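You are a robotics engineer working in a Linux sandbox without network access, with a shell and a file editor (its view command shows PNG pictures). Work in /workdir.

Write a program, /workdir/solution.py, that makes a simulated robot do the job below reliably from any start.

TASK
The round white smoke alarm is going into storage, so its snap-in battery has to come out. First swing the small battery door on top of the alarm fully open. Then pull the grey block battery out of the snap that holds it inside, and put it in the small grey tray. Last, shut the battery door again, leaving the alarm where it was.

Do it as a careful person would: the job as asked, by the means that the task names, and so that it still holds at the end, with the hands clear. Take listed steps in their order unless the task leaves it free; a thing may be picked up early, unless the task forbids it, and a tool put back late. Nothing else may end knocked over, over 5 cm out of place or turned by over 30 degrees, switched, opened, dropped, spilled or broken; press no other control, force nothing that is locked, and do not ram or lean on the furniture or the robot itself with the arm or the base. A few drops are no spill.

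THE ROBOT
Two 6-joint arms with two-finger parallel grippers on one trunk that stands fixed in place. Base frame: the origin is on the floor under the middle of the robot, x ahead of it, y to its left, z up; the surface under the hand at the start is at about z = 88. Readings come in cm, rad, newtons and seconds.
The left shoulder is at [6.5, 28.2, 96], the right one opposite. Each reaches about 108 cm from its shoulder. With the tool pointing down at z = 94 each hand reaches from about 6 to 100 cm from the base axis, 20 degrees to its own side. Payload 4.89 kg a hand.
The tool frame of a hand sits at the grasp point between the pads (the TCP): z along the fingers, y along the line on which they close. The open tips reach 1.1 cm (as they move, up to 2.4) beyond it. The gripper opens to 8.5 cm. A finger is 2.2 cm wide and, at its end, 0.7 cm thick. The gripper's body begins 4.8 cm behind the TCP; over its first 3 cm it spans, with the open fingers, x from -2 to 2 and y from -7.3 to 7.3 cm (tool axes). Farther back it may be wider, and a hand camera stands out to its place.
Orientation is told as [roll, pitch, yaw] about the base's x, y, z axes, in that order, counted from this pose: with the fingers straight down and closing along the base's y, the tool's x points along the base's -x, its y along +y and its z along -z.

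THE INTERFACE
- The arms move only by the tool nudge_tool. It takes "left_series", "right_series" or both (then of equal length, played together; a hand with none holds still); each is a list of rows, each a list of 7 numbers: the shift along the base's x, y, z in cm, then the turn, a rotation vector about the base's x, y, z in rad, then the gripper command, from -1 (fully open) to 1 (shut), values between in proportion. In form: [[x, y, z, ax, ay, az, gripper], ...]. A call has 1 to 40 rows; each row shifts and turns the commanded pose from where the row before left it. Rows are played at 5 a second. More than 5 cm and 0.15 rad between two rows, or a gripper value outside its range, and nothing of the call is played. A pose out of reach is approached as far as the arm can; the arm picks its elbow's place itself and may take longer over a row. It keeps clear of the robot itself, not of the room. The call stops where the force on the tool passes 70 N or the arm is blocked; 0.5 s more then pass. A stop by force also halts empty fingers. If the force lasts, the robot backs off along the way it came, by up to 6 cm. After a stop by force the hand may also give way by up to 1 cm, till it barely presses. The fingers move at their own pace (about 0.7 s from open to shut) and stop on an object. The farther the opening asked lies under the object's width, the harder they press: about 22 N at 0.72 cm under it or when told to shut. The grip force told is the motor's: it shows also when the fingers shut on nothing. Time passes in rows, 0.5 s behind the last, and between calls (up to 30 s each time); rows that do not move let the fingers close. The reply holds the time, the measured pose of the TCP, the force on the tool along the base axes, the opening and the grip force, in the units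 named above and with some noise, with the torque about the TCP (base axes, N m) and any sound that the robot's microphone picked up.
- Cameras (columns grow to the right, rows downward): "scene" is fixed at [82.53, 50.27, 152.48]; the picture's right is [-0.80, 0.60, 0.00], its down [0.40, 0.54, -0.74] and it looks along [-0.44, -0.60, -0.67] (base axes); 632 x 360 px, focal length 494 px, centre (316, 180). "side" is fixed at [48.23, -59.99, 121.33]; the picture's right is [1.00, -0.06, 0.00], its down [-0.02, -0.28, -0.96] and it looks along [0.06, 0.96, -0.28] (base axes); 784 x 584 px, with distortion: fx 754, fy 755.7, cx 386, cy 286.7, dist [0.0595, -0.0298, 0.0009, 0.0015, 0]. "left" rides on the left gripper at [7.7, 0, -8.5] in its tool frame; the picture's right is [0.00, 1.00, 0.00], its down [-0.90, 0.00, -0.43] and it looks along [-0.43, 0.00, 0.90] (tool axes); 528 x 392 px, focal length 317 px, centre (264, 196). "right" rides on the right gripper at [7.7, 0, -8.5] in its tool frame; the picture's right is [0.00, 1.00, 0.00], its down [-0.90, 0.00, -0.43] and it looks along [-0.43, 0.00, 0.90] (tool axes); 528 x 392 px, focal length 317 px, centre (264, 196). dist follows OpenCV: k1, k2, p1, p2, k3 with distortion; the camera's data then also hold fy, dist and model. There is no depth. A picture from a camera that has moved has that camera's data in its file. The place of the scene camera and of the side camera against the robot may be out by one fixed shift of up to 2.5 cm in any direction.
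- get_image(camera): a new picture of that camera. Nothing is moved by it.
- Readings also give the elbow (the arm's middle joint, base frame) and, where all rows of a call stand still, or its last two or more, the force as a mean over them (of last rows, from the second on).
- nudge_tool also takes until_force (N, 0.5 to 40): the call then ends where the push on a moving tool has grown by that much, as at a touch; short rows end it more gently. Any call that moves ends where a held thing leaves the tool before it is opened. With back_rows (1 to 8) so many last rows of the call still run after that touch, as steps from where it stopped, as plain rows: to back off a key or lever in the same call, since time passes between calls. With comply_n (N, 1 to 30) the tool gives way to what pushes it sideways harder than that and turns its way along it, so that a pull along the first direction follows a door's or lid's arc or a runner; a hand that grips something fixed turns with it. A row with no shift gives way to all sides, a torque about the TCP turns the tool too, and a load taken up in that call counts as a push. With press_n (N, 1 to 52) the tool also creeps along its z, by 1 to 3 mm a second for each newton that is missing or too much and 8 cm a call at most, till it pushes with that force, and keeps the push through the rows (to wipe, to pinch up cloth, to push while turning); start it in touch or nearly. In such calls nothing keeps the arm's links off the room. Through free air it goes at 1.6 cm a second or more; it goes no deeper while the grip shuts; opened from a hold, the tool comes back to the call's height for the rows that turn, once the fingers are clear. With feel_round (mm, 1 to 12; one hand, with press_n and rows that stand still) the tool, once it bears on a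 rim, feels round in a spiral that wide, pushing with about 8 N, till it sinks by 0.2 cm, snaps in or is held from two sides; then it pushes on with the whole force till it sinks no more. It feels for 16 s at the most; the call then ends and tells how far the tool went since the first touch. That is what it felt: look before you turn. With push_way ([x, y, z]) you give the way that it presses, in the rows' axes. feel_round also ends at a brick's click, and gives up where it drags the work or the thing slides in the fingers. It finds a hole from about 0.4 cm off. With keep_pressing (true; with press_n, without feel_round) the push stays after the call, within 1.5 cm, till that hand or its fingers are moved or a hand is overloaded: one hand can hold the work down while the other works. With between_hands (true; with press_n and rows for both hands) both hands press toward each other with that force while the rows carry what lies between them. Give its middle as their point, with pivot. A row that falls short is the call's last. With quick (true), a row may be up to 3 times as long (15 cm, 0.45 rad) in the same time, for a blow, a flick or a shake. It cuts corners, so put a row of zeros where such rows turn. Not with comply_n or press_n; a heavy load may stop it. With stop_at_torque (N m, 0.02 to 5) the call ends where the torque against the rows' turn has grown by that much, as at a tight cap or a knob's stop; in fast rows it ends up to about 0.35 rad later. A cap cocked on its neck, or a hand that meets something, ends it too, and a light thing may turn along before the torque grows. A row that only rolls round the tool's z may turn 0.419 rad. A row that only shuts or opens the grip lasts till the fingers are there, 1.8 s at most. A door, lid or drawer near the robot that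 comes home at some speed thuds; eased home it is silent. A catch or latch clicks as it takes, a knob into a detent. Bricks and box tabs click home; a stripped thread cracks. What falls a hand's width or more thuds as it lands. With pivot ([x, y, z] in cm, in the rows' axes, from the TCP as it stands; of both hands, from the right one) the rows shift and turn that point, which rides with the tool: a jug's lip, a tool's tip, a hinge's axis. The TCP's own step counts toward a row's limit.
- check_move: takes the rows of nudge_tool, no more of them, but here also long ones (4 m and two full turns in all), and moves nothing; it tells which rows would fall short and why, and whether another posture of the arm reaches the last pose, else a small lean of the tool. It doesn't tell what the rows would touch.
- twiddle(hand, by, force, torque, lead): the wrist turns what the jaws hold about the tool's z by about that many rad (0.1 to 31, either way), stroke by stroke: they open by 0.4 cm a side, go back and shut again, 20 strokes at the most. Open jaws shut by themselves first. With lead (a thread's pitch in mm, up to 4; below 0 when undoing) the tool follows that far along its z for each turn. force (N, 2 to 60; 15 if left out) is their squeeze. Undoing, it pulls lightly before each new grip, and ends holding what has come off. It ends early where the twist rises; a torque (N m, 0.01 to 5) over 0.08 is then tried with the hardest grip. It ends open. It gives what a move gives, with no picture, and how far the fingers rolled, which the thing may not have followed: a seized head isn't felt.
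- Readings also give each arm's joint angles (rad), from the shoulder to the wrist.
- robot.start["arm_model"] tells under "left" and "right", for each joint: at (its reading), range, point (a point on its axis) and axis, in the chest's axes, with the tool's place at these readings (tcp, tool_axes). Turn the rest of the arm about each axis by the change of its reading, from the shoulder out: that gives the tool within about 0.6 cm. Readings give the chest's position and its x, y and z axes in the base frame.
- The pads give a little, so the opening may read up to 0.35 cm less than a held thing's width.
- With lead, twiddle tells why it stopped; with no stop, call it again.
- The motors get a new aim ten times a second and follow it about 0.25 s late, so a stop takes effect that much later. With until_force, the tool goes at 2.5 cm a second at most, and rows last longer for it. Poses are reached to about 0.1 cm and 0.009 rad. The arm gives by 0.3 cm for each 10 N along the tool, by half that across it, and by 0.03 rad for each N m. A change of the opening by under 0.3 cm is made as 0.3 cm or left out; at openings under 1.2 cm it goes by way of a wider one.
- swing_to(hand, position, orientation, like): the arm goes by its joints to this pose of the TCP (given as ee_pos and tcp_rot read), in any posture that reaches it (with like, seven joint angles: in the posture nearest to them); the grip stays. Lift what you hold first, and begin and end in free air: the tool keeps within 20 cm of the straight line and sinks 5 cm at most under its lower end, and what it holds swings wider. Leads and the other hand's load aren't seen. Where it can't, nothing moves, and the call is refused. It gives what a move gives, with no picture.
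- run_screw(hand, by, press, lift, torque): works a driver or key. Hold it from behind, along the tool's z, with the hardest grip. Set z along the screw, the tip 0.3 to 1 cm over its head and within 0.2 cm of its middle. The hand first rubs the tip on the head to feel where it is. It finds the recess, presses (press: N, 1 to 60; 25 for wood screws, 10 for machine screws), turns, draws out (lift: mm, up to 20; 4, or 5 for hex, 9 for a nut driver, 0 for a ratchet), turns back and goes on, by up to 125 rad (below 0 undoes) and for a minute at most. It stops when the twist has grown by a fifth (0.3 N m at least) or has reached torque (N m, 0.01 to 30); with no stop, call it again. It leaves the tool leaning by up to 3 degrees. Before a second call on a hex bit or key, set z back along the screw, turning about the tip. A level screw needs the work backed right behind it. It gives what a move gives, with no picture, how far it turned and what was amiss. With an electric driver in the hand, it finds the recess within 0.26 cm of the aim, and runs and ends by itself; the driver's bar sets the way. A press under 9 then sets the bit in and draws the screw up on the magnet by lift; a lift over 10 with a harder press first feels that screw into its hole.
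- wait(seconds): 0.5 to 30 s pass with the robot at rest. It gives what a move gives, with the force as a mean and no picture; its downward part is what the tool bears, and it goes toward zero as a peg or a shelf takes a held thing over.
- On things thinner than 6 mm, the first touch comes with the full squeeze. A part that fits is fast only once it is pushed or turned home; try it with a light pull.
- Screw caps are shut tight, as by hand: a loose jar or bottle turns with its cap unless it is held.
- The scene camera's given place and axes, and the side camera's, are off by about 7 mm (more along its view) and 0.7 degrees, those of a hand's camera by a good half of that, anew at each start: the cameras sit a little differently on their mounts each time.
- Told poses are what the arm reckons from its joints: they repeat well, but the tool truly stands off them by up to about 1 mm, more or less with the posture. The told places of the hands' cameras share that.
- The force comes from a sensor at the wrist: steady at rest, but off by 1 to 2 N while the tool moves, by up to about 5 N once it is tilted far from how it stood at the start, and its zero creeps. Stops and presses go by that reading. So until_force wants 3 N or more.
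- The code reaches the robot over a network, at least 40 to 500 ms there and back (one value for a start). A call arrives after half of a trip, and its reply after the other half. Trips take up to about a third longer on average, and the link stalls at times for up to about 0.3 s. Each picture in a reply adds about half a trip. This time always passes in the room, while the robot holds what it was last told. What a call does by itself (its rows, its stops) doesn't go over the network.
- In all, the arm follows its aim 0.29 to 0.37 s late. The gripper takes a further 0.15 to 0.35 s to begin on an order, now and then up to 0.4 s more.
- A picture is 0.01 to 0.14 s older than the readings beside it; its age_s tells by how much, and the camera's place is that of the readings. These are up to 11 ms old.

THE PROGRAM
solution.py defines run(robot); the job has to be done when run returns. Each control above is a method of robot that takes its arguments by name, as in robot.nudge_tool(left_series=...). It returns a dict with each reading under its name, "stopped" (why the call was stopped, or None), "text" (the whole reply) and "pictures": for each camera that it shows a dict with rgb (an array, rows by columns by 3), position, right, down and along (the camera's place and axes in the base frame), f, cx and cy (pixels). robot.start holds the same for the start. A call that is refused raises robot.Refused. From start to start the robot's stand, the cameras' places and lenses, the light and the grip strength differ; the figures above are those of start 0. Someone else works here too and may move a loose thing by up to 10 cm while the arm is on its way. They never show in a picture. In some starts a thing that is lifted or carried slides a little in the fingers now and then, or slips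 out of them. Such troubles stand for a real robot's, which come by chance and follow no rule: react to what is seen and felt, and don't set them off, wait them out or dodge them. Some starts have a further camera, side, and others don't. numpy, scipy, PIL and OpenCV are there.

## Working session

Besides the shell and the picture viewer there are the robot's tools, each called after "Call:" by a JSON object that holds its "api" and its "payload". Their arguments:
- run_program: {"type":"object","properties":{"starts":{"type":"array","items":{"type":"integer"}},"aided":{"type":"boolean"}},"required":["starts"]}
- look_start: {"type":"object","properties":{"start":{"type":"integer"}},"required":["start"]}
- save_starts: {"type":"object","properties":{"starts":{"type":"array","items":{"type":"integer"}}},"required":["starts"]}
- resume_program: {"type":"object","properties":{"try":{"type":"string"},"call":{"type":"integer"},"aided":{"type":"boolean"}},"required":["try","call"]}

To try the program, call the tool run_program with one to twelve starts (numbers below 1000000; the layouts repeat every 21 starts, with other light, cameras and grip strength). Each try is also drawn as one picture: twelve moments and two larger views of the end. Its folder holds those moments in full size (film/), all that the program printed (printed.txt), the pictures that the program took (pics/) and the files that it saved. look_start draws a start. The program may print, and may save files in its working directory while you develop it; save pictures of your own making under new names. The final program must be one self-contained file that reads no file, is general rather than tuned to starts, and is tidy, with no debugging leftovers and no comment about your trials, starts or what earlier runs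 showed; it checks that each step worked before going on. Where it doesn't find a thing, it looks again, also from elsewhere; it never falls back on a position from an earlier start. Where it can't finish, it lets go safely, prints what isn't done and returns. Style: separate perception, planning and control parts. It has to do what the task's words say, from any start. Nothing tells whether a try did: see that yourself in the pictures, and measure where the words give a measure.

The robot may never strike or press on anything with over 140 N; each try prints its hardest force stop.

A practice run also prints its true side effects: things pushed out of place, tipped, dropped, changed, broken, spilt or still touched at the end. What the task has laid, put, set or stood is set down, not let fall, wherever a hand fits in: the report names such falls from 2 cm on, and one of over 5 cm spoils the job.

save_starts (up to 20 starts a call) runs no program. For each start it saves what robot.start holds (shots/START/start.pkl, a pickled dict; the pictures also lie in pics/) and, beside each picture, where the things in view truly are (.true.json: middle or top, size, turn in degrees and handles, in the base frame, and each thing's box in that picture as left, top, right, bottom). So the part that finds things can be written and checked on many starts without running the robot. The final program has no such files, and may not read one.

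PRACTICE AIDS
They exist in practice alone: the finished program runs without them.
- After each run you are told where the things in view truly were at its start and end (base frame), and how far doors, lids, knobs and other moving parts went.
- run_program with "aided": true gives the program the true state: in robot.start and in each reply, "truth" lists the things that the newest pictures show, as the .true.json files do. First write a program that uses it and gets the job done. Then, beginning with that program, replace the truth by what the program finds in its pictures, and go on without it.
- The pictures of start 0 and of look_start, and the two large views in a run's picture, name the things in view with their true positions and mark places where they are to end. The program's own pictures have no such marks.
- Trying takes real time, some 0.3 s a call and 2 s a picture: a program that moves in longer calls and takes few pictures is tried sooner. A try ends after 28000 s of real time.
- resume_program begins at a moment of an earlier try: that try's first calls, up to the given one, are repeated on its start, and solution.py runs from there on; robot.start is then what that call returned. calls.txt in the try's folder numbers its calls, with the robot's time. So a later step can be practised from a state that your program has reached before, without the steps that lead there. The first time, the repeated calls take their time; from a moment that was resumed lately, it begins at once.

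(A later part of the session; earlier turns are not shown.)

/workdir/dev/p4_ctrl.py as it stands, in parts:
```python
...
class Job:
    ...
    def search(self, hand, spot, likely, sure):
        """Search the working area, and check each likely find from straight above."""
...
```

Call:
{"api": "run_program", "payload": {"starts": [101,102,103,104,105,106,107,108,109,110]}}

```text
start 101: the program ran to its end; ended at 245 s after 122 calls; force stops 0; side effects: none; picture: runs/018_start101/film.png
truly, at the start (base frame, cm): smoke alarm battery door middle [69.9, 7.0, 92.8], turned to -0.0 degrees (shut 0.0, open 120.0); smoke alarm middle [68.0, 7.0, 90.5], turned 0.0 degrees; screw tray middle [62.0, -11.0, 89.5], turned 0.0 degrees; driver clutch middle [81.5, -35.0, 111.9], turned to 120.0 degrees (shut 0.0, open 120.0); voltage tester power key middle [72.5, 25.7, 91.1], slid to -0.0 (shut 0.0, open 0.4); vise jaw middle [49.5, 52.0, 97.0], slid to 0.0 (shut 0.0, open 6.6); driver direction switch middle [81.8, -30.7, 104.9], slid to 0.0 (shut 0.0, open 0.8); voltage tester middle [75.7, 26.3, 89.3], turned -80.0 degrees; cordless driver middle [81.9, -32.8, 101.7], turned 170.0 degrees; laser measure clear key middle [73.3, 39.7, 91.3], slid to -0.0 (shut 0.0, open 0.4); driver trigger middle [81.8, -33.2, 103.1], slid to -0.0 (shut 0.0, open 0.8); cross head screwdriver middle [68.0, -38.0, 89.4], turned 3.0 degrees; vise handle middle [38.5, 52.0, 97.9], turned to 0.0 degrees (shut 0.0, open 2970.0); laser measure measure key middle [75.6, 39.2, 91.3], slid to -0.0 (shut 0.0, open 0.4); smoke alarm test key middle [66.8, 3.6, 91.6], slid to -0.0 (shut 0.0, open 0.4); laser measure middle [77.0, 39.0, 89.4], turned -100.0 degrees
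truly, at the end (base frame, cm): smoke alarm battery door middle [69.9, 7.0, 92.8], turned to -0.0 degrees (shut 0.0, open 120.0); smoke alarm middle [68.0, 7.0, 90.5], turned 0.0 degrees; old nine volt battery middle [61.9, -10.7, 89.2], turned 91.0 degrees; screw tray middle [62.0, -11.0, 89.5], turned 0.0 degrees; vise jaw middle [49.5, 52.0, 97.0], slid to 0.0 (shut 0.0, open 6.6); vise handle middle [38.5, 52.0, 97.9], turned to 0.0 degrees (shut 0.0, open 2970.0); driver clutch middle [81.5, -35.0, 111.9], turned to 120.0 degrees (shut 0.0, open 120.0); voltage tester power key middle [72.5, 25.7, 91.1], slid to -0.0 (shut 0.0, open 0.4); laser measure clear key middle [73.3, 39.7, 91.3], slid to -0.0 (shut 0.0, open 0.4); cross head screwdriver middle [68.0, -38.0, 89.4], turned 3.0 degrees; cordless driver middle [81.9, -32.8, 101.7], turned 170.0 degrees; laser measure measure key middle [75.6, 39.2, 91.3], slid to -0.0 (shut 0.0, open 0.4); voltage tester middle [75.7, 26.3, 89.3], turned -80.0 degrees; laser measure middle [77.0, 39.0, 89.4], turned -100.0 degrees; smoke alarm test key middle [66.8, 3.6, 91.6], slid to -0.0 (shut 0.0, open 0.4)
truly, parts that move: smoke alarm battery door turns from 0 (shut) to 120 (open) degrees: -0 at the start, -0 to 120 on the way, -0 at the end; driver clutch turns from 0 (shut) to 120 (open) degrees: 120 at the start, 120 to 120 on the way, 120 at the end; voltage tester power key slides from 0 (shut) to 4 (open) mm: -0 at the start, -0 to -0 on the way, -0 at the end; vise jaw slides from 0 (shut) to 66 (open) mm: 0 at the start, 0 to 0 on the way, 0 at the end; driver direction switch slides from 0 (shut) to 8 (open) mm: 0 at the start, 0 to 0 on the way, 0 at the end; laser measure clear key slides from 0 (shut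) to 4 (open) mm: -0 at the start, -0 to -0 on the way, -0 at the end; driver trigger slides from 0 (shut) to 8 (open) mm: -0 at the start, -0 to -0 on the way, -0 at the end; vise handle turns from 0 (shut) to 2970 (open) degrees: 0 at the start, 0 to 0 on the way, 0 at the end
Done: the battery is in the tray and the door is shut.

start 102: the program ran to its end; ended at 246 s after 122 calls; force stops 0; side effects: none; picture: runs/018_start102/film.png
truly, at the start (base frame, cm): smoke alarm battery door middle [69.9, 7.0, 92.8], turned to -0.0 degrees (shut 0.0, open 120.0); smoke alarm middle [68.0, 7.0, 90.5], turned 0.0 degrees; old nine volt battery middle [70.4, 7.0, 92.1], turned 0.0 degrees; screw tray middle [62.0, -11.0, 89.5], turned 0.0 degrees; vise jaw middle [49.5, 52.0, 97.0], slid to 0.0 (shut 0.0, open 6.6); vise handle middle [38.5, 52.0, 97.9], turned to 0.0 degrees (shut 0.0, open 2970.0); smoke alarm test key middle [66.8, 3.6, 91.6], slid to -0.0 (shut 0.0, open 0.4); cross head screwdriver middle [68.0, -38.0, 89.4], turned 3.0 degrees; cordless driver middle [81.9, -32.8, 101.7], turned 170.0 degrees; voltage tester power key middle [72.5, 25.7, 91.1], slid to -0.0 (shut 0.0, open 0.4); laser measure clear key middle [73.3, 39.7, 91.3], slid to -0.0 (shut 0.0, open 0.4); laser measure measure key middle [75.6, 39.2, 91.3], slid to -0.0 (shut 0.0, open 0.4); voltage tester middle [75.7, 26.3, 89.3], turned -80.0 degrees; laser measure middle [77.0, 39.0, 89.4], turned -100.0 degrees; battery pack middle [82.0, -32.0, 90.3], turned 170.0 degrees; plinth block middle [75.0, 58.0, 92.0], turned 85.0 degrees
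truly, at the end (base frame, cm): smoke alarm battery door middle [70.1, 7.0, 92.8], turned to -0.0 degrees (shut 0.0, open 120.0); smoke alarm middle [68.2, 7.0, 90.5], turned 0.0 degrees; old nine volt battery middle [61.9, -10.7, 89.2], turned 90.0 degrees; screw tray middle [62.0, -11.0, 89.5], turned 0.0 degrees; vise jaw middle [49.5, 52.0, 97.0], slid to 0.0 (shut 0.0, open 6.6); vise handle middle [38.5, 52.0, 97.9], turned to 0.0 degrees (shut 0.0, open 2970.0); voltage tester power key middle [72.5, 25.7, 91.1], slid to -0.0 (shut 0.0, open 0.4); laser measure clear key middle [73.3, 39.7, 91.3], slid to -0.0 (shut 0.0, open 0.4); cross head screwdriver middle [68.0, -38.0, 89.4], turned 3.0 degrees; cordless driver middle [81.9, -32.8, 101.7], turned 170.0 degrees; laser measure measure key middle [75.6, 39.2, 91.3], slid to -0.0 (shut 0.0, open 0.4); driver trigger middle [81.8, -33.2, 103.1], slid to -0.0 (shut 0.0, open 0.8); voltage tester middle [75.7, 26.3, 89.3], turned -80.0 degrees; laser measure middle [77.0, 39.0, 89.4], turned -100.0 degrees; smoke alarm test key middle [67.0, 3.6, 91.6], slid to -0.0 (shut 0.0, open 0.4)
truly, parts that move: smoke alarm battery door turns from 0 (shut) to 120 (open) degrees: -0 at the start, -0 to 120 on the way, -0 at the end; vise jaw slides from 0 (shut) to 66 (open) mm: 0 at the start, 0 to 0 on the way, 0 at the end; vise handle turns from 0 (shut) to 2970 (open) degrees: 0 at the start, 0 to 0 on the way, 0 at the end; smoke alarm test key slides from 0 (shut) to 4 (open) mm: -0 at the start, -0 to -0 on the way, -0 at the end; voltage tester power key slides from 0 (shut) to 4 (open) mm: -0 at the start, -0 to -0 on the way, -0 at the end; laser measure clear key slides from 0 (shut) to 4 (open) mm: -0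 at the start, -0 to -0 on the way, -0 at the end; laser measure measure key slides from 0 (shut) to 4 (open) mm: -0 at the start, -0 to -0 on the way, -0 at the end; stud finder power key slides from 0 (shut) to 4 (open) mm: -0 at the start, -0 to -0 on the way, -0 at the end
Done: the battery is in the tray and the door is shut.

start 103: the program ran to its end; ended at 286 s after 122 calls; force stops 0; side effects: none; picture: runs/018_start103/film.png
truly, at the start (base frame, cm): smoke alarm battery door middle [69.9, 7.0, 92.8], turned to -0.0 degrees (shut 0.0, open 120.0); smoke alarm middle [68.0, 7.0, 90.5], turned 0.0 degrees; screw tray middle [62.0, -11.0, 89.5], turned 0.0 degrees; vise jaw middle [49.5, 52.0, 97.0], slid to 0.0 (shut 0.0, open 6.6); laser measure clear key middle [73.3, 39.7, 91.3], slid to -0.0 (shut 0.0, open 0.4); voltage tester power key middle [72.5, 25.7, 91.1], slid to -0.0 (shut 0.0, open 0.4); laser measure measure key middle [75.6, 39.2, 91.3], slid to -0.0 (shut 0.0, open 0.4); vise handle middle [38.5, 52.0, 97.9], turned to 0.0 degrees (shut 0.0, open 2970.0); voltage tester middle [75.7, 26.3, 89.3], turned -80.0 degrees; laser measure middle [77.0, 39.0, 89.4], turned -100.0 degrees; driver clutch middle [81.5, -35.0, 111.9], turned to 120.0 degrees (shut 0.0, open 120.0); driver direction switch middle [81.8, -30.7, 104.9], slid to 0.0 (shut 0.0, open 0.8); cordless driver middle [81.9, -32.8, 101.7], turned 170.0 degrees; driver trigger middle [81.8, -33.2, 103.1], slid to -0.0 (shut 0.0, open 0.8); cross head screwdriver middle [68.0, -38.0, 89.4], turned 3.0 degrees; plinth block middle [75.0, 58.0, 92.0], turned 85.0 degrees
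truly, at the end (base frame, cm): smoke alarm battery door middle [69.8, 7.0, 92.8], turned to -0.0 degrees (shut 0.0, open 120.0); smoke alarm middle [67.9, 7.0, 90.5], turned 0.0 degrees; old nine volt battery middle [62.0, -10.7, 89.2], turned 90.0 degrees; screw tray middle [62.0, -11.0, 89.5], turned 0.0 degrees; vise jaw middle [49.5, 52.0, 97.0], slid to 0.0 (shut 0.0, open 6.6); vise handle middle [38.5, 52.0, 97.9], turned to 0.0 degrees (shut 0.0, open 2970.0); driver clutch middle [81.5, -35.0, 111.9], turned to 120.0 degrees (shut 0.0, open 120.0); voltage tester power key middle [72.5, 25.7, 91.1], slid to -0.0 (shut 0.0, open 0.4); laser measure clear key middle [73.3, 39.7, 91.3], slid to -0.0 (shut 0.0, open 0.4); driver direction switch middle [81.8, -30.7, 104.9], slid to 0.0 (shut 0.0, open 0.8); cross head screwdriver middle [68.0, -38.0, 89.4], turned 3.0 degrees; cordless driver middle [81.9, -32.8, 101.7], turned 170.0 degrees; laser measure measure key middle [75.6, 39.2, 91.3], slid to -0.0 (shut 0.0, open 0.4); driver trigger middle [81.8, -33.2, 103.1], slid to -0.0 (shut 0.0, open 0.8); voltage tester middle [75.7, 26.3, 89.3], turned -80.0 degrees; driver chuck middle [80.0, -43.1, 107.9], turned to 0.0 degrees (shut 0.0, open 360.0)
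truly, parts that move: smoke alarm battery door turns from 0 (shut) to 120 (open) degrees: -0 at the start, -0 to 120 on the way, -0 at the end; vise jaw slides from 0 (shut) to 66 (open) mm: 0 at the start, 0 to 0 on the way, 0 at the end; laser measure clear key slides from 0 (shut) to 4 (open) mm: -0 at the start, -0 to -0 on the way, -0 at the end; voltage tester power key slides from 0 (shut) to 4 (open) mm: -0 at the start, -0 to -0 on the way, -0 at the end; laser measure measure key slides from 0 (shut) to 4 (open) mm: -0 at the start, -0 to -0 on the way, -0 at the end; vise handle turns from 0 (shut) to 2970 (open) degrees: 0 at the start, 0 to 0 on the way, 0 at the end; driver clutch turns from 0 (shut) to 120 (open) degrees: 120 at the start, 120 to 120 on the way, 120 at the end; driver direction switch slides from 0 (shut) to 8 (open) mm: 0 at the start, 0 to 0 on the way, 0 at the end
Done: the battery is in the tray and the door is shut.

start 104: the program ran to its end; ended at 270 s after 122 calls; force stops 0; side effects: none; picture: runs/018_start104/film.png
truly, at the start (base frame, cm): smoke alarm battery door middle [69.9, 7.0, 92.8], turned to -0.0 degrees (shut 0.0, open 120.0); smoke alarm middle [68.0, 7.0, 90.5], turned 0.0 degrees; screw tray middle [62.0, -11.0, 89.5], turned 0.0 degrees; vise jaw middle [49.5, 52.0, 97.0], slid to 0.0 (shut 0.0, open 6.6); vise handle middle [38.5, 52.0, 97.9], turned to 0.0 degrees (shut 0.0, open 2970.0); driver direction switch middle [81.8, -30.7, 104.9], slid to 0.0 (shut 0.0, open 0.8); cordless driver middle [81.9, -32.8, 101.7], turned 170.0 degrees; cross head screwdriver middle [68.0, -38.0, 89.4], turned 3.0 degrees; smoke alarm test key middle [66.8, 3.6, 91.6], slid to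 -0.0 (shut 0.0, open 0.4); voltage tester power key middle [72.5, 25.7, 91.1], slid to -0.0 (shut 0.0, open 0.4); laser measure clear key middle [73.3, 39.7, 91.3], slid to -0.0 (shut 0.0, open 0.4); voltage tester middle [75.7, 26.3, 89.3], turned -80.0 degrees; laser measure measure key middle [75.6, 39.2, 91.3], slid to -0.0 (shut 0.0, open 0.4); battery pack middle [82.0, -32.0, 90.3], turned 170.0 degrees; laser measure middle [77.0, 39.0, 89.4], turned -100.0 degrees
truly, at the end (base frame, cm): smoke alarm battery door middle [69.9, 7.0, 92.8], turned to -0.0 degrees (shut 0.0, open 120.0); smoke alarm middle [68.0, 7.0, 90.5], turned 0.0 degrees; old nine volt battery middle [61.9, -10.7, 89.2], turned 90.0 degrees; screw tray middle [62.0, -11.0, 89.5], turned 0.0 degrees; vise jaw middle [49.5, 52.0, 97.0], slid to 0.0 (shut 0.0, open 6.6); vise handle middle [38.5, 52.0, 97.9], turned to 0.0 degrees (shut 0.0, open 2970.0); voltage tester power key middle [72.5, 25.7, 91.1], slid to -0.0 (shut 0.0, open 0.4); laser measure clear key middle [73.3, 39.7, 91.3], slid to -0.0 (shut 0.0, open 0.4); driver direction switch middle [81.8, -30.7, 104.9], slid to 0.0 (shut 0.0, open 0.8); cross head screwdriver middle [68.0, -38.0, 89.4], turned 3.0 degrees; cordless driver middle [81.9, -32.8, 101.7], turned 170.0 degrees; laser measure measure key middle [75.6, 39.2, 91.3], slid to -0.0 (shut 0.0, open 0.4); voltage tester middle [75.7, 26.3, 89.3], turned -80.0 degrees; laser measure middle [77.0, 39.0, 89.4], turned -100.0 degrees; smoke alarm test key middle [66.8, 3.6, 91.6], slid to -0.0 (shut 0.0, open 0.4)
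truly, parts that move: smoke alarm battery door turns from 0 (shut) to 120 (open) degrees: -0 at the start, -0 to 120 on the way, -0 at the end; vise jaw slides from 0 (shut) to 66 (open) mm: 0 at the start, 0 to 0 on the way, 0 at the end; vise handle turns from 0 (shut) to 2970 (open) degrees: 0 at the start, 0 to 0 on the way, 0 at the end; driver direction switch slides from 0 (shut) to 8 (open) mm: 0 at the start, 0 to 0 on the way, 0 at the end; smoke alarm test key slides from 0 (shut) to 4 (open) mm: -0 at the start, -0 to -0 on the way, -0 at the end; voltage tester power key slides from 0 (shut) to 4 (open) mm: -0 at the start, -0 to -0 on the way, -0 at the end; laser measure clear key slides from 0 (shut) to 4 (open) mm: -0 at the start, -0 to -0 on the way, -0 at the end; laser measure measure key slides from 0 (shut) to 4 (open) mm: -0 at the start, -0 to -0 on the way, -0 at the end
Done: the battery is in the tray and the door is shut.

start 105: the program ran to its end; ended at 261 s after 122 calls; force stops 0; side effects: none; picture: runs/018_start105/film.png
truly, at the start (base frame, cm): smoke alarm battery door middle [64.9, 7.0, 92.8], turned to -0.0 degrees (shut 0.0, open 120.0); smoke alarm middle [63.0, 7.0, 90.5], turned 0.0 degrees; screw tray middle [57.0, -11.0, 89.5], turned 0.0 degrees; voltage tester power key middle [67.5, 25.7, 91.1], slid to -0.0 (shut 0.0, open 0.4); voltage tester middle [70.7, 26.3, 89.3], turned -80.0 degrees; smoke alarm test key middle [61.8, 3.6, 91.6], slid to -0.0 (shut 0.0, open 0.4); laser measure clear key middle [68.3, 39.7, 91.3], slid to -0.0 (shut 0.0, open 0.4); vise jaw middle [44.5, 52.0, 97.0], slid to 0.0 (shut 0.0, open 6.6); driver clutch middle [76.5, -35.0, 111.9], turned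 to 120.0 degrees (shut 0.0, open 120.0); laser measure measure key middle [70.6, 39.2, 91.3], slid to -0.0 (shut 0.0, open 0.4); driver direction switch middle [76.8, -30.7, 104.9], slid to 0.0 (shut 0.0, open 0.8); cordless driver middle [76.9, -32.8, 101.7], turned 170.0 degrees; laser measure middle [72.0, 39.0, 89.4], turned -100.0 degrees; vise handle middle [33.5, 52.0, 97.9], turned to 0.0 degrees (shut 0.0, open 2970.0); driver trigger middle [76.8, -33.2, 103.1], slid to -0.0 (shut 0.0, open 0.8); cross head screwdriver middle [63.0, -38.0, 89.4], turned 3.0 degrees
truly, at the end (base frame, cm): smoke alarm battery door middle [65.0, 7.2, 92.8], turned to -0.0 degrees (shut 0.0, open 120.0); smoke alarm middle [63.1, 7.2, 90.5], turned 0.0 degrees; old nine volt battery middle [57.2, -10.8, 89.2], turned 90.0 degrees; screw tray middle [57.0, -11.0, 89.5], turned 0.0 degrees; vise jaw middle [44.5, 52.0, 97.0], slid to 0.0 (shut 0.0, open 6.6); driver clutch middle [76.5, -35.0, 111.9], turned to 120.0 degrees (shut 0.0, open 120.0); driver direction switch middle [76.8, -30.7, 104.9], slid to 0.0 (shut 0.0, open 0.8); vise handle middle [33.5, 52.0, 97.9], turned to 0.0 degrees (shut 0.0, open 2970.0); voltage tester power key middle [67.5, 25.7, 91.1], slid to -0.0 (shut 0.0, open 0.4); cordless driver middle [76.9, -32.8, 101.7], turned 170.0 degrees; laser measure clear key middle [68.3, 39.7, 91.3], slid to -0.0 (shut 0.0, open 0.4); driver trigger middle [76.8, -33.2, 103.1], slid to -0.0 (shut 0.0, open 0.8); cross head screwdriver middle [63.0, -38.0, 89.4], turned 3.0 degrees; laser measure measure key middle [70.6, 39.2, 91.3], slid to -0.0 (shut 0.0, open 0.4); voltage tester middle [70.7, 26.3, 89.3], turned -80.0 degrees; laser measure middle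 [72.0, 39.0, 89.4], turned -100.0 degrees
truly, parts that move: smoke alarm battery door turns from 0 (shut) to 120 (open) degrees: -0 at the start, -0 to 120 on the way, -0 at the end; voltage tester power key slides from 0 (shut) to 4 (open) mm: -0 at the start, -0 to -0 on the way, -0 at the end; smoke alarm test key slides from 0 (shut) to 4 (open) mm: -0 at the start, -0 to -0 on the way, -0 at the end; laser measure clear key slides from 0 (shut) to 4 (open) mm: -0 at the start, -0 to -0 on the way, -0 at the end; vise jaw slides from 0 (shut) to 66 (open) mm: 0 at the start, 0 to 0 on the way, 0 at the end; driver clutch turns from 0 (shut) to 120 (open) degrees: 120 at the start, 120 to 120 on the way, 120 at the end; laser measure measure key slides from 0 (shut) to 4 (open) mm: -0 at the start, -0 to -0 on the way, -0 at the end; driver direction switch slides from 0 (shut) to 8 (open) mm: 0 at the start, 0 to 0 on the way, 0 at the end
Done: the battery is in the tray and the door is shut.

start 106: the program ran to its end; ended at 264 s after 122 calls; force stops 0; side effects: none; picture: runs/018_start106/film.png
truly, at the start (base frame, cm): smoke alarm battery door middle [74.9, 7.0, 92.8], turned to -0.0 degrees (shut 0.0, open 120.0); smoke alarm middle [73.0, 7.0, 90.5], turned 0.0 degrees; screw tray middle [67.0, -11.0, 89.5], turned 0.0 degrees; vise jaw middle [54.5, 52.0, 97.0], slid to 0.0 (shut 0.0, open 6.6); voltage tester power key middle [77.5, 25.7, 91.1], slid to -0.0 (shut 0.0, open 0.4); vise handle middle [43.5, 52.0, 97.9], turned to 0.0 degrees (shut 0.0, open 2970.0); laser measure clear key middle [78.3, 39.7, 91.3], slid to -0.0 (shut 0.0, open 0.4); voltage tester middle [80.7, 26.3, 89.3], turned -80.0 degrees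; laser measure measure key middle [80.6, 39.2, 91.3], slid to -0.0 (shut 0.0, open 0.4); laser measure middle [82.0, 39.0, 89.4], turned -100.0 degrees; driver clutch middle [86.5, -35.0, 111.9], turned to 120.0 degrees (shut 0.0, open 120.0); cross head screwdriver middle [73.0, -38.0, 89.4], turned 3.0 degrees; driver direction switch middle [86.8, -30.7, 104.9], slid to 0.0 (shut 0.0, open 0.8); smoke alarm test key middle [71.8, 3.6, 91.6], slid to -0.0 (shut 0.0, open 0.4); cordless driver middle [86.9, -32.8, 101.7], turned 170.0 degrees; driver trigger middle [86.8, -33.2, 103.1], slid to -0.0 (shut 0.0, open 0.8)
truly, at the end (base frame, cm): smoke alarm battery door middle [75.1, 6.9, 92.8], turned to -0.0 degrees (shut 0.0, open 120.0); smoke alarm middle [73.2, 6.9, 90.5], turned 0.0 degrees; old nine volt battery middle [67.1, -10.5, 89.2], turned 90.0 degrees; screw tray middle [67.0, -11.0, 89.5], turned 0.0 degrees; vise handle middle [43.5, 52.0, 97.9], turned to 0.0 degrees (shut 0.0, open 2970.0); vise jaw middle [54.5, 52.0, 97.0], slid to 0.0 (shut 0.0, open 6.6); voltage tester power key middle [77.5, 25.7, 91.1], slid to -0.0 (shut 0.0, open 0.4); cross head screwdriver middle [73.0, -38.0, 89.4], turned 3.0 degrees; driver clutch middle [86.5, -35.0, 111.9], turned to 120.0 degrees (shut 0.0, open 120.0); driver direction switch middle [86.8, -30.7, 104.9], slid to 0.0 (shut 0.0, open 0.8); voltage tester middle [80.7, 26.3, 89.3], turned -80.0 degrees; cordless driver middle [86.9, -32.8, 101.7], turned 170.0 degrees; driver trigger middle [86.8, -33.2, 103.1], slid to -0.0 (shut 0.0, open 0.8); driver chuck middle [85.0, -43.1, 107.9], turned to 0.0 degrees (shut 0.0, open 360.0)
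truly, parts that move: smoke alarm battery door turns from 0 (shut) to 120 (open) degrees: -0 at the start, -0 to 120 on the way, -0 at the end; vise jaw slides from 0 (shut) to 66 (open) mm: 0 at the start, 0 to 0 on the way, 0 at the end; voltage tester power key slides from 0 (shut) to 4 (open) mm: -0 at the start, -0 to -0 on the way, -0 at the end; vise handle turns from 0 (shut) to 2970 (open) degrees: 0 at the start, 0 to 0 on the way, 0 at the end; laser measure clear key slides from 0 (shut) to 4 (open) mm: -0 at the start, -0 to -0 on the way, -0 at the end; laser measure measure key slides from 0 (shut) to 4 (open) mm: -0 at the start, -0 to -0 on the way, -0 at the end; driver clutch turns from 0 (shut) to 120 (open) degrees: 120 at the start, 120 to 120 on the way, 120 at the end; driver direction switch slides from 0 (shut) to 8 (open) mm: 0 at the start, 0 to 0 on the way, 0 at the end
Done: the battery is in the tray and the door is shut.

start 107: the program ran to its end; ended at 285 s after 122 calls; force stops 0; side effects: none; picture: runs/018_start107/film.png
truly, at the start (base frame, cm): smoke alarm battery door middle [69.9, 7.0, 92.8], turned to -0.0 degrees (shut 0.0, open 120.0); smoke alarm middle [68.0, 7.0, 90.5], turned 0.0 degrees; screw tray middle [62.0, -11.0, 89.5], turned 0.0 degrees; voltage tester power key middle [72.5, 25.7, 91.1], slid to -0.0 (shut 0.0, open 0.4); cross head screwdriver middle [68.0, -38.0, 89.4], turned 3.0 degrees; smoke alarm test key middle [66.8, 3.6, 91.6], slid to -0.0 (shut 0.0, open 0.4); voltage tester middle [75.7, 26.3, 89.3], turned -80.0 degrees; cordless driver middle [81.9, -32.8, 101.7], turned 170.0 degrees; vise jaw middle [49.5, 52.0, 97.0], slid to 0.0 (shut 0.0, open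 6.6); laser measure clear key middle [73.3, 39.7, 91.3], slid to -0.0 (shut 0.0, open 0.4); vise handle middle [38.5, 52.0, 97.9], turned to 0.0 degrees (shut 0.0, open 2970.0); laser measure measure key middle [75.6, 39.2, 91.3], slid to -0.0 (shut 0.0, open 0.4); laser measure middle [77.0, 39.0, 89.4], turned -100.0 degrees; battery pack middle [82.0, -32.0, 90.3], turned 170.0 degrees; stud finder power key middle [90.2, -13.8, 91.5], slid to -0.0 (shut 0.0, open 0.4)
truly, at the end (base frame, cm): smoke alarm battery door middle [69.9, 7.1, 92.8], turned to -0.0 degrees (shut 0.0, open 120.0); smoke alarm middle [68.0, 7.1, 90.5], turned 0.0 degrees; old nine volt battery middle [62.0, -10.6, 89.2], turned 90.0 degrees; screw tray middle [62.0, -11.0, 89.5], turned 0.0 degrees; vise jaw middle [49.5, 52.0, 97.0], slid to 0.0 (shut 0.0, open 6.6); vise handle middle [38.5, 52.0, 97.9], turned to 0.0 degrees (shut 0.0, open 2970.0); voltage tester power key middle [72.5, 25.7, 91.1], slid to -0.0 (shut 0.0, open 0.4); laser measure clear key middle [73.3, 39.7, 91.3], slid to -0.0 (shut 0.0, open 0.4); cross head screwdriver middle [68.0, -38.0, 89.4], turned 3.0 degrees; cordless driver middle [81.9, -32.8, 101.7], turned 170.0 degrees; laser measure measure key middle [75.6, 39.2, 91.3], slid to -0.0 (shut 0.0, open 0.4); driver trigger middle [81.8, -33.2, 103.1], slid to -0.0 (shut 0.0, open 0.8); voltage tester middle [75.7, 26.3, 89.3], turned -80.0 degrees; laser measure middle [77.0, 39.0, 89.4], turned -100.0 degrees; smoke alarm test key middle [66.8, 3.7, 91.6], slid to -0.0 (shut 0.0, open 0.4)
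truly, parts that move: smoke alarm battery door turns from 0 (shut) to 120 (open) degrees: -0 at the start, -0 to 120 on the way, -0 at the end; voltage tester power key slides from 0 (shut) to 4 (open) mm: -0 at the start, -0 to -0 on the way, -0 at the end; smoke alarm test key slides from 0 (shut) to 4 (open) mm: -0 at the start, -0 to -0 on the way, -0 at the end; vise jaw slides from 0 (shut) to 66 (open) mm: 0 at the start, 0 to 0 on the way, 0 at the end; laser measure clear key slides from 0 (shut) to 4 (open) mm: -0 at the start, -0 to -0 on the way, -0 at the end; vise handle turns from 0 (shut) to 2970 (open) degrees: 0 at the start, 0 to 0 on the way, 0 at the end; laser measure measure key slides from 0 (shut) to 4 (open) mm: -0 at the start, -0 to -0 on the way, -0 at the end; stud finder power key slides from 0 (shut) to 4 (open) mm: -0 at the start, -0 to -0 on the way, -0 at the end
Done: the battery is in the tray and the door is shut.

start 108: the program ran to its end; ended at 256 s after 122 calls; force stops 0; side effects: none; picture: runs/018_start108/film.png
truly, at the start (base frame, cm): smoke alarm battery door middle [64.9, 7.0, 92.8], turned to -0.0 degrees (shut 0.0, open 120.0); smoke alarm middle [63.0, 7.0, 90.5], turned 0.0 degrees; screw tray middle [57.0, -11.0, 89.5], turned 0.0 degrees; driver direction switch middle [76.8, -30.7, 104.9], slid to 0.0 (shut 0.0, open 0.8); vise jaw middle [44.5, 52.0, 97.0], slid to 0.0 (shut 0.0, open 6.6); smoke alarm test key middle [61.8, 3.6, 91.6], slid to -0.0 (shut 0.0, open 0.4); cordless driver middle [76.9, -32.8, 101.7], turned 170.0 degrees; driver clutch middle [76.5, -35.0, 111.9], turned to 120.0 degrees (shut 0.0, open 120.0); laser measure clear key middle [68.3, 39.7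, 91.3], slid to -0.0 (shut 0.0, open 0.4); driver trigger middle [76.8, -33.2, 103.1], slid to -0.0 (shut 0.0, open 0.8); cross head screwdriver middle [63.0, -38.0, 89.4], turned 3.0 degrees; voltage tester power key middle [67.5, 25.7, 91.1], slid to -0.0 (shut 0.0, open 0.4); laser measure measure key middle [70.6, 39.2, 91.3], slid to -0.0 (shut 0.0, open 0.4); voltage tester middle [70.7, 26.3, 89.3], turned -80.0 degrees; laser measure middle [72.0, 39.0, 89.4], turned -100.0 degrees; vise handle middle [33.5, 52.0, 97.9], turned to 0.0 degrees (shut 0.0, open 2970.0)
truly, at the end (base frame, cm): smoke alarm battery door middle [64.8, 7.1, 92.8], turned to -0.0 degrees (shut 0.0, open 120.0); smoke alarm middle [62.9, 7.1, 90.5], turned 1.0 degrees; old nine volt battery middle [57.0, -10.7, 89.2], turned 91.0 degrees; screw tray middle [57.0, -11.0, 89.5], turned 0.0 degrees; vise jaw middle [44.5, 52.0, 97.0], slid to 0.0 (shut 0.0, open 6.6); driver clutch middle [76.5, -35.0, 111.9], turned to 120.0 degrees (shut 0.0, open 120.0); driver direction switch middle [76.8, -30.7, 104.9], slid to 0.0 (shut 0.0, open 0.8); vise handle middle [33.5, 52.0, 97.9], turned to 0.0 degrees (shut 0.0, open 2970.0); voltage tester power key middle [67.5, 25.7, 91.1], slid to -0.0 (shut 0.0, open 0.4); cordless driver middle [76.9, -32.8, 101.7], turned 170.0 degrees; driver trigger middle [76.8, -33.2, 103.1], slid to -0.0 (shut 0.0, open 0.8); cross head screwdriver middle [63.0, -38.0, 89.4], turned 3.0 degrees; driver chuck middle [75.0, -43.1, 107.9], turned to 0.0 degrees (shut 0.0, open 360.0); voltage tester middle [70.7, 26.3, 89.3], turned -80.0 degrees; smoke alarm test key middle [61.7, 3.7, 91.6], slid to -0.0 (shut 0.0, open 0.4); battery pack middle [77.0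, -32.0, 90.3], turned 170.0 degrees
truly, parts that move: smoke alarm battery door turns from 0 (shut) to 120 (open) degrees: -0 at the start, -0 to 120 on the way, -0 at the end; driver direction switch slides from 0 (shut) to 8 (open) mm: 0 at the start, 0 to 0 on the way, 0 at the end; vise jaw slides from 0 (shut) to 66 (open) mm: 0 at the start, 0 to 0 on the way, 0 at the end; smoke alarm test key slides from 0 (shut) to 4 (open) mm: -0 at the start, -0 to -0 on the way, -0 at the end; driver clutch turns from 0 (shut) to 120 (open) degrees: 120 at the start, 120 to 120 on the way, 120 at the end; laser measure clear key slides from 0 (shut) to 4 (open) mm: -0 at the start, -0 to -0 on the way, -0 at the end; driver trigger slides from 0 (shut) to 8 (open) mm: -0 at the start, -0 to -0 on the way, -0 at the end; voltage tester power key slides from 0 (shut) to 4 (open) mm: -0 at the start, -0 to -0 on the way, -0 at the end
Done: the battery is in the tray and the door is shut.

start 109: the program ran to its end; ended at 240 s after 122 calls; force stops 0; side effects: none; picture: runs/018_start109/film.png
truly, at the start (base frame, cm): smoke alarm battery door middle [74.9, 7.0, 92.8], turned to -0.0 degrees (shut 0.0, open 120.0); smoke alarm middle [73.0, 7.0, 90.5], turned 0.0 degrees; screw tray middle [67.0, -11.0, 89.5], turned 0.0 degrees; cordless driver middle [86.9, -32.8, 101.7], turned 170.0 degrees; cross head screwdriver middle [73.0, -38.0, 89.4], turned 3.0 degrees; driver trigger middle [86.8, -33.2, 103.1], slid to -0.0 (shut 0.0, open 0.8); vise handle middle [43.5, 52.0, 97.9], turned to 0.0 degrees (shut 0.0, open 2970.0); vise jaw middle [54.5, 52.0, 97.0], slid to 0.0 (shut 0.0, open 6.6); battery pack middle [87.0, -32.0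, 90.3], turned 170.0 degrees; pack a release key middle [86.1, -37.4, 90.7], slid to -0.0 (shut 0.0, open 0.4); second drywall screw middle [75.0, -55.0, 94.7], slid to 0.0 (shut 0.0, open 2.2); smoke alarm test key middle [71.8, 3.6, 91.6], slid to -0.0 (shut 0.0, open 0.4); voltage tester power key middle [77.5, 25.7, 91.1], slid to -0.0 (shut 0.0, open 0.4); laser measure clear key middle [78.3, 39.7, 91.3], slid to -0.0 (shut 0.0, open 0.4)
truly, at the end (base frame, cm): smoke alarm battery door middle [75.0, 6.9, 92.8], turned to -0.0 degrees (shut 0.0, open 120.0); smoke alarm middle [73.1, 6.9, 90.5], turned -1.0 degrees; old nine volt battery middle [67.0, -10.8, 89.2], turned 90.0 degrees; screw tray middle [67.0, -11.0, 89.5], turned 0.0 degrees; vise handle middle [43.5, 52.0, 97.9], turned to 0.0 degrees (shut 0.0, open 2970.0); vise jaw middle [54.5, 52.0, 97.0], slid to 0.0 (shut 0.0, open 6.6); voltage tester power key middle [77.5, 25.7, 91.1], slid to -0.0 (shut 0.0, open 0.4); cross head screwdriver middle [73.0, -38.0, 89.4], turned 3.0 degrees; laser measure clear key middle [78.3, 39.7, 91.3], slid to -0.0 (shut 0.0, open 0.4); laser measure measure key middle [80.6, 39.2, 91.3], slid to -0.0 (shut 0.0, open 0.4); voltage tester middle [80.7, 26.3, 89.3], turned -80.0 degrees; cordless driver middle [86.9, -32.8, 101.7], turned 170.0 degrees; laser measure middle [82.0, 39.0, 89.4], turned -100.0 degrees
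truly, parts that move: smoke alarm battery door turns from 0 (shut) to 120 (open) degrees: -0 at the start, -0 to 120 on the way, -0 at the end; driver trigger slides from 0 (shut) to 8 (open) mm: -0 at the start, -0 to -0 on the way, -0 at the end; vise handle turns from 0 (shut) to 2970 (open) degrees: 0 at the start, 0 to 0 on the way, 0 at the end; vise jaw slides from 0 (shut) to 66 (open) mm: 0 at the start, 0 to 0 on the way, 0 at the end; pack a release key slides from 0 (shut) to 4 (open) mm: -0 at the start, -0 to -0 on the way, -0 at the end; second drywall screw slides from 0 (shut) to 22 (open) mm: 0 at the start, 0 to 0 on the way, 0 at the end; smoke alarm test key slides from 0 (shut) to 4 (open) mm: -0 at the start, -0 to -0 on the way, -0 at the end; voltage tester power key slides from 0 (shut) to 4 (open) mm: -0 at the start, -0 to -0 on the way, -0 at the end
Done: the battery is in the tray and the door is shut.

start 110: the program ran to its end; ended at 283 s after 122 calls; force stops 0; side effects: none; picture: runs/018_start110/film.png
truly, at the start (base frame, cm): smoke alarm battery door middle [69.9, 7.0, 92.8], turned to -0.0 degrees (shut 0.0, open 120.0); smoke alarm middle [68.0, 7.0, 90.5], turned 0.0 degrees; screw tray middle [62.0, -11.0, 89.5], turned 0.0 degrees; vise jaw middle [49.5, 52.0, 97.0], slid to 0.0 (shut 0.0, open 6.6); vise handle middle [38.5, 52.0, 97.9], turned to 0.0 degrees (shut 0.0, open 2970.0); driver clutch middle [81.5, -35.0, 111.9], turned to 120.0 degrees (shut 0.0, open 120.0); voltage tester power key middle [72.5, 25.7, 91.1], slid to -0.0 (shut 0.0, open 0.4); cordless driver middle [81.9, -32.8, 101.7], turned 170.0 degrees; driver trigger middle [81.8, -33.2, 103.1], slid to -0.0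 (shut 0.0, open 0.8); cross head screwdriver middle [68.0, -38.0, 89.4], turned 3.0 degrees; voltage tester middle [75.7, 26.3, 89.3], turned -80.0 degrees; smoke alarm test key middle [66.8, 3.6, 91.6], slid to -0.0 (shut 0.0, open 0.4); laser measure clear key middle [73.3, 39.7, 91.3], slid to -0.0 (shut 0.0, open 0.4); laser measure measure key middle [75.6, 39.2, 91.3], slid to -0.0 (shut 0.0, open 0.4); laser measure middle [77.0, 39.0, 89.4], turned -100.0 degrees; battery pack middle [82.0, -32.0, 90.3], turned 170.0 degrees
truly, at the end (base frame, cm): smoke alarm battery door middle [69.8, 7.0, 92.8], turned to -0.0 degrees (shut 0.0, open 120.0); smoke alarm middle [67.9, 7.0, 90.5], turned 0.0 degrees; old nine volt battery middle [61.9, -10.8, 89.2], turned 90.0 degrees; screw tray middle [62.0, -11.0, 89.5], turned 0.0 degrees; vise jaw middle [49.5, 52.0, 97.0], slid to 0.0 (shut 0.0, open 6.6); vise handle middle [38.5, 52.0, 97.9], turned to 0.0 degrees (shut 0.0, open 2970.0); driver clutch middle [81.5, -35.0, 111.9], turned to 120.0 degrees (shut 0.0, open 120.0); voltage tester power key middle [72.5, 25.7, 91.1], slid to -0.0 (shut 0.0, open 0.4); laser measure clear key middle [73.3, 39.7, 91.3], slid to -0.0 (shut 0.0, open 0.4); cross head screwdriver middle [68.0, -38.0, 89.4], turned 3.0 degrees; cordless driver middle [81.9, -32.8, 101.7], turned 170.0 degrees; laser measure measure key middle [75.6, 39.2, 91.3], slid to -0.0 (shut 0.0, open 0.4); driver trigger middle [81.8, -33.2, 103.1], slid to -0.0 (shut 0.0, open 0.8); voltage tester middle [75.7, 26.3, 89.3], turned -80.0 degrees; laser measure middle [77.0, 39.0, 89.4], turned -100.0 degrees; smoke alarm test key middle [66.7, 3.6, 91.6], slid to -0.0 (shut 0.0, open 0.4)
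truly, parts that move: smoke alarm battery door turns from 0 (shut) to 120 (open) degrees: -0 at the start, -0 to 120 on the way, -0 at the end; vise jaw slides from 0 (shut) to 66 (open) mm: 0 at the start, 0 to 0 on the way, 0 at the end; vise handle turns from 0 (shut) to 2970 (open) degrees: 0 at the start, 0 to 0 on the way, 0 at the end; driver clutch turns from 0 (shut) to 120 (open) degrees: 120 at the start, 120 to 120 on the way, 120 at the end; voltage tester power key slides from 0 (shut) to 4 (open) mm: -0 at the start, -0 to -0 on the way, -0 at the end; driver trigger slides from 0 (shut) to 8 (open) mm: -0 at the start, -0 to -0 on the way, -0 at the end; smoke alarm test key slides from 0 (shut) to 4 (open) mm: -0 at the start, -0 to -0 on the way, -0 at the end; laser measure clear key slides from 0 (shut) to 4 (open) mm: -0 at the start, -0 to -0 on the way, -0 at the end
Done: the battery is in the tray and the door is shut.
```

```bash
cd /workdir && python - <<'E'
import re,glob,numpy as np
for f in sorted(glob.glob('runs/018*/log.txt')):
    L=open(f).read().split('\n'); g=lambda k:[l.split() for l in L if l.strip().startswith(k)]
    sa=[float(x[1]) for x in g('spot_alarm')]; st=[float(x[1]) for x in g('spot_tray')]
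    cv=[(re.findall(r'[-\d.]+',l)[2],l.split()[-1]) for l in L if 'combine' in l]
    hd=[l for l in L if ' left ' in l and re.search(r'r=\[-0\.9[6-9]',l)]
    P=lambda l,k:eval(re.search(k+r'=(\[[^]]*\])',l).group(1))
    pop=[l for l in L if 'pop' in l]; click=[l.split()[0] for l in L if 'click' in l]
    other=[l for l in L if 'heard' in l and 'pop' not in l and 'click' not in l]
    print(f[9:17],'alarm',sa[0],sa[1],min(sa[2:]),'tray',st[0],min(st[1:]),'door',[x[1] for x in g('measure_door')],'bat',[x[1] for x in g('battery_by_outline')],cv,
          'hold',P(hd[2],'p')[2],round(P(hd[3],'F')[2]-P(hd[1],'F')[2],1),'dF',np.round(np.subtract(P(hd[1],'F'),P(hd[0],'F')),1),'pop',len(pop),pop and P(pop[0],'F')[2],'click',click,len(other),'armstop',sum('other arm' in l for l in L))
E
grep -B1 -A1 "stopped in" runs/018_start106/log.txt | cut -c1-150
```

```text
start101 alarm 0.7 0.67 0.72 tray 0.92 0.98 door ['1.0', '118.0', '119.0', '1.0'] bat ['0.95'] [('87.99', '0.1'), ('88.12', '0.08')] hold 92.92 5.5 dF [0.5 0.3 0.2] pop 1 -2.1 click ['110'] 0 armstop 0
start102 alarm 0.76 0.65 0.73 tray 0.97 0.98 door ['0.0', '120.0', '120.0', '0.0'] bat ['0.93'] [('87.95', '0.08'), ('88.13', '0.04')] hold 92.98 5.8 dF [0.6 0.5 0.2] pop 1 0.1 click ['110'] 0 armstop 0
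start103 alarm 0.74 0.67 0.65 tray 0.9 0.99 door ['0.0', '120.0', '118.0', '0.0'] bat ['0.99'] [('87.99', '0.08'), ('88.12', '0.11')] hold 92.91 5.1 dF [0.2 0.4 0.2] pop 1 0.1 click ['110'] 0 armstop 0
start104 alarm 0.68 0.68 0.62 tray 0.95 0.97 door ['0.0', '120.0', '120.0', '0.0'] bat ['0.92'] [('88.11', '0.06'), ('88.19', '0.14')] hold 92.98 5.7 dF [ 0.4  0.4 -0.2] pop 1 0.1 click ['110'] 0 armstop 0
start105 alarm 0.79 0.82 0.67 tray 0.91 0.97 door ['0.0', '120.0', '120.0', '0.0'] bat ['0.92'] [('88.', '0.05'), ('88.12', '0.04')] hold 93.1 8.6 dF [-0.1  0.   0.3] pop 1 -3.5 click ['110'] 0 armstop 0
start106 alarm 0.73 0.71 0.69 tray 0.88 0.99 door ['0.0', '117.0', '117.0', '0.0'] bat ['0.96'] [('88.', '0.03'), ('88.14', '0.02')] hold 92.95 4.9 dF [-0.8 -0.1  0.2] pop 1 -0.8 click ['110'] 0 armstop 0
start107 alarm 0.61 0.69 0.67 tray 0.94 0.99 door ['0.0', '120.0', '120.0', '0.0'] bat ['0.98'] [('87.93', '0.07'), ('88.13', '0.05')] hold 92.89 7.4 dF [ 0.   0.4 -0.4] pop 1 -0.4 click ['110'] 0 armstop 0
start108 alarm 0.82 0.76 0.75 tray 0.95 0.99 door ['0.0', '118.0', '118.0', '0.0'] bat ['0.96'] [('87.91', '0.04'), ('88.15', '0.03')] hold 92.87 5.6 dF [ 0.3  0.5 -0.1] pop 1 6.5 click ['110'] 0 armstop 0
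start109 alarm 0.67 0.67 0.6 tray 0.92 0.98 door ['0.0', '120.0', '120.0', '0.0'] bat ['0.94'] [('88.11', '0.06'), ('88.12', '0.04')] hold 93.11 5.6 dF [-0.1  0.2  0.6] pop 1 -0.8 click ['110'] 0 armstop 0
start110 alarm 0.65 0.66 0.69 tray 0.93 0.99 door ['0.0', '117.0', '119.0', '0.0'] bat ['0.95'] [('88.06', '0.04'), ('88.18', '0.06')] hold 92.97 5.7 dF [ 0.1  0.4 -0.6] pop 1 -0.9 click ['110'] 0 armstop 0
68 t=141.3 left p=[74.68, 13.61, 94.11] r=[-0.983, 0.0, -0.177] F=[-1.8, 1.4, 0.0] gap=0.0 gf=18.5   
69 t=145.2 left p=[74.73, 13.67, 92.95] r=[-0.983, 0.0, -0.177] F=[-1.3, 0.8, 0.6] gap=0.0 gf=18.5   stopped in row 16 (left hand): the force on the t
70 t=147.0 left p=[74.72, 13.66, 92.94] r=[-0.984, -0.002, -0.176] F=[-2.6, 0.9, 4.9] gap=0.0 gf=18.2   
--
79 t=170.2 right p=[67.07, -11.87, 92.73] r=[-0.002, -0.447, 1.579] F=[-0.5, 0.4, 0.0] gap=4.6 gf=22.3   
80 t=174.8 right p=[67.09, -11.9, 91.2] r=[-0.002, -0.447, 1.579] F=[0.1, 0.2, 1.1] gap=4.6 gf=22.2   stopped in row 19 (right hand): the force on the
81 t=176.4 right p=[67.08, -11.89, 91.2] r=[-0.002, -0.447, 1.579] F=[0.1, 0.2, 0.5] gap=5.8 gf=0.0   
--
115 t=245.6 left p=[74.9, 6.92, 96.79] r=[-0.004, 0.002, -0.002] F=[0.0, -0.3, 0.8] gap=0.0 gf=18.4   
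116 t=249.4 left p=[74.9, 6.9, 95.75] r=[-0.004, 0.0, -0.002] F=[0.0, 0.3, 0.9] gap=0.0 gf=12.9   stopped in row 15 (left hand): the force on the tool
117 t=251.6 left p=[74.86, 6.9, 101.99] r=[-0.004, 0.002, -0.002] F=[-0.3, 0.5, 0.5] gap=0.0 gf=18.5   
```

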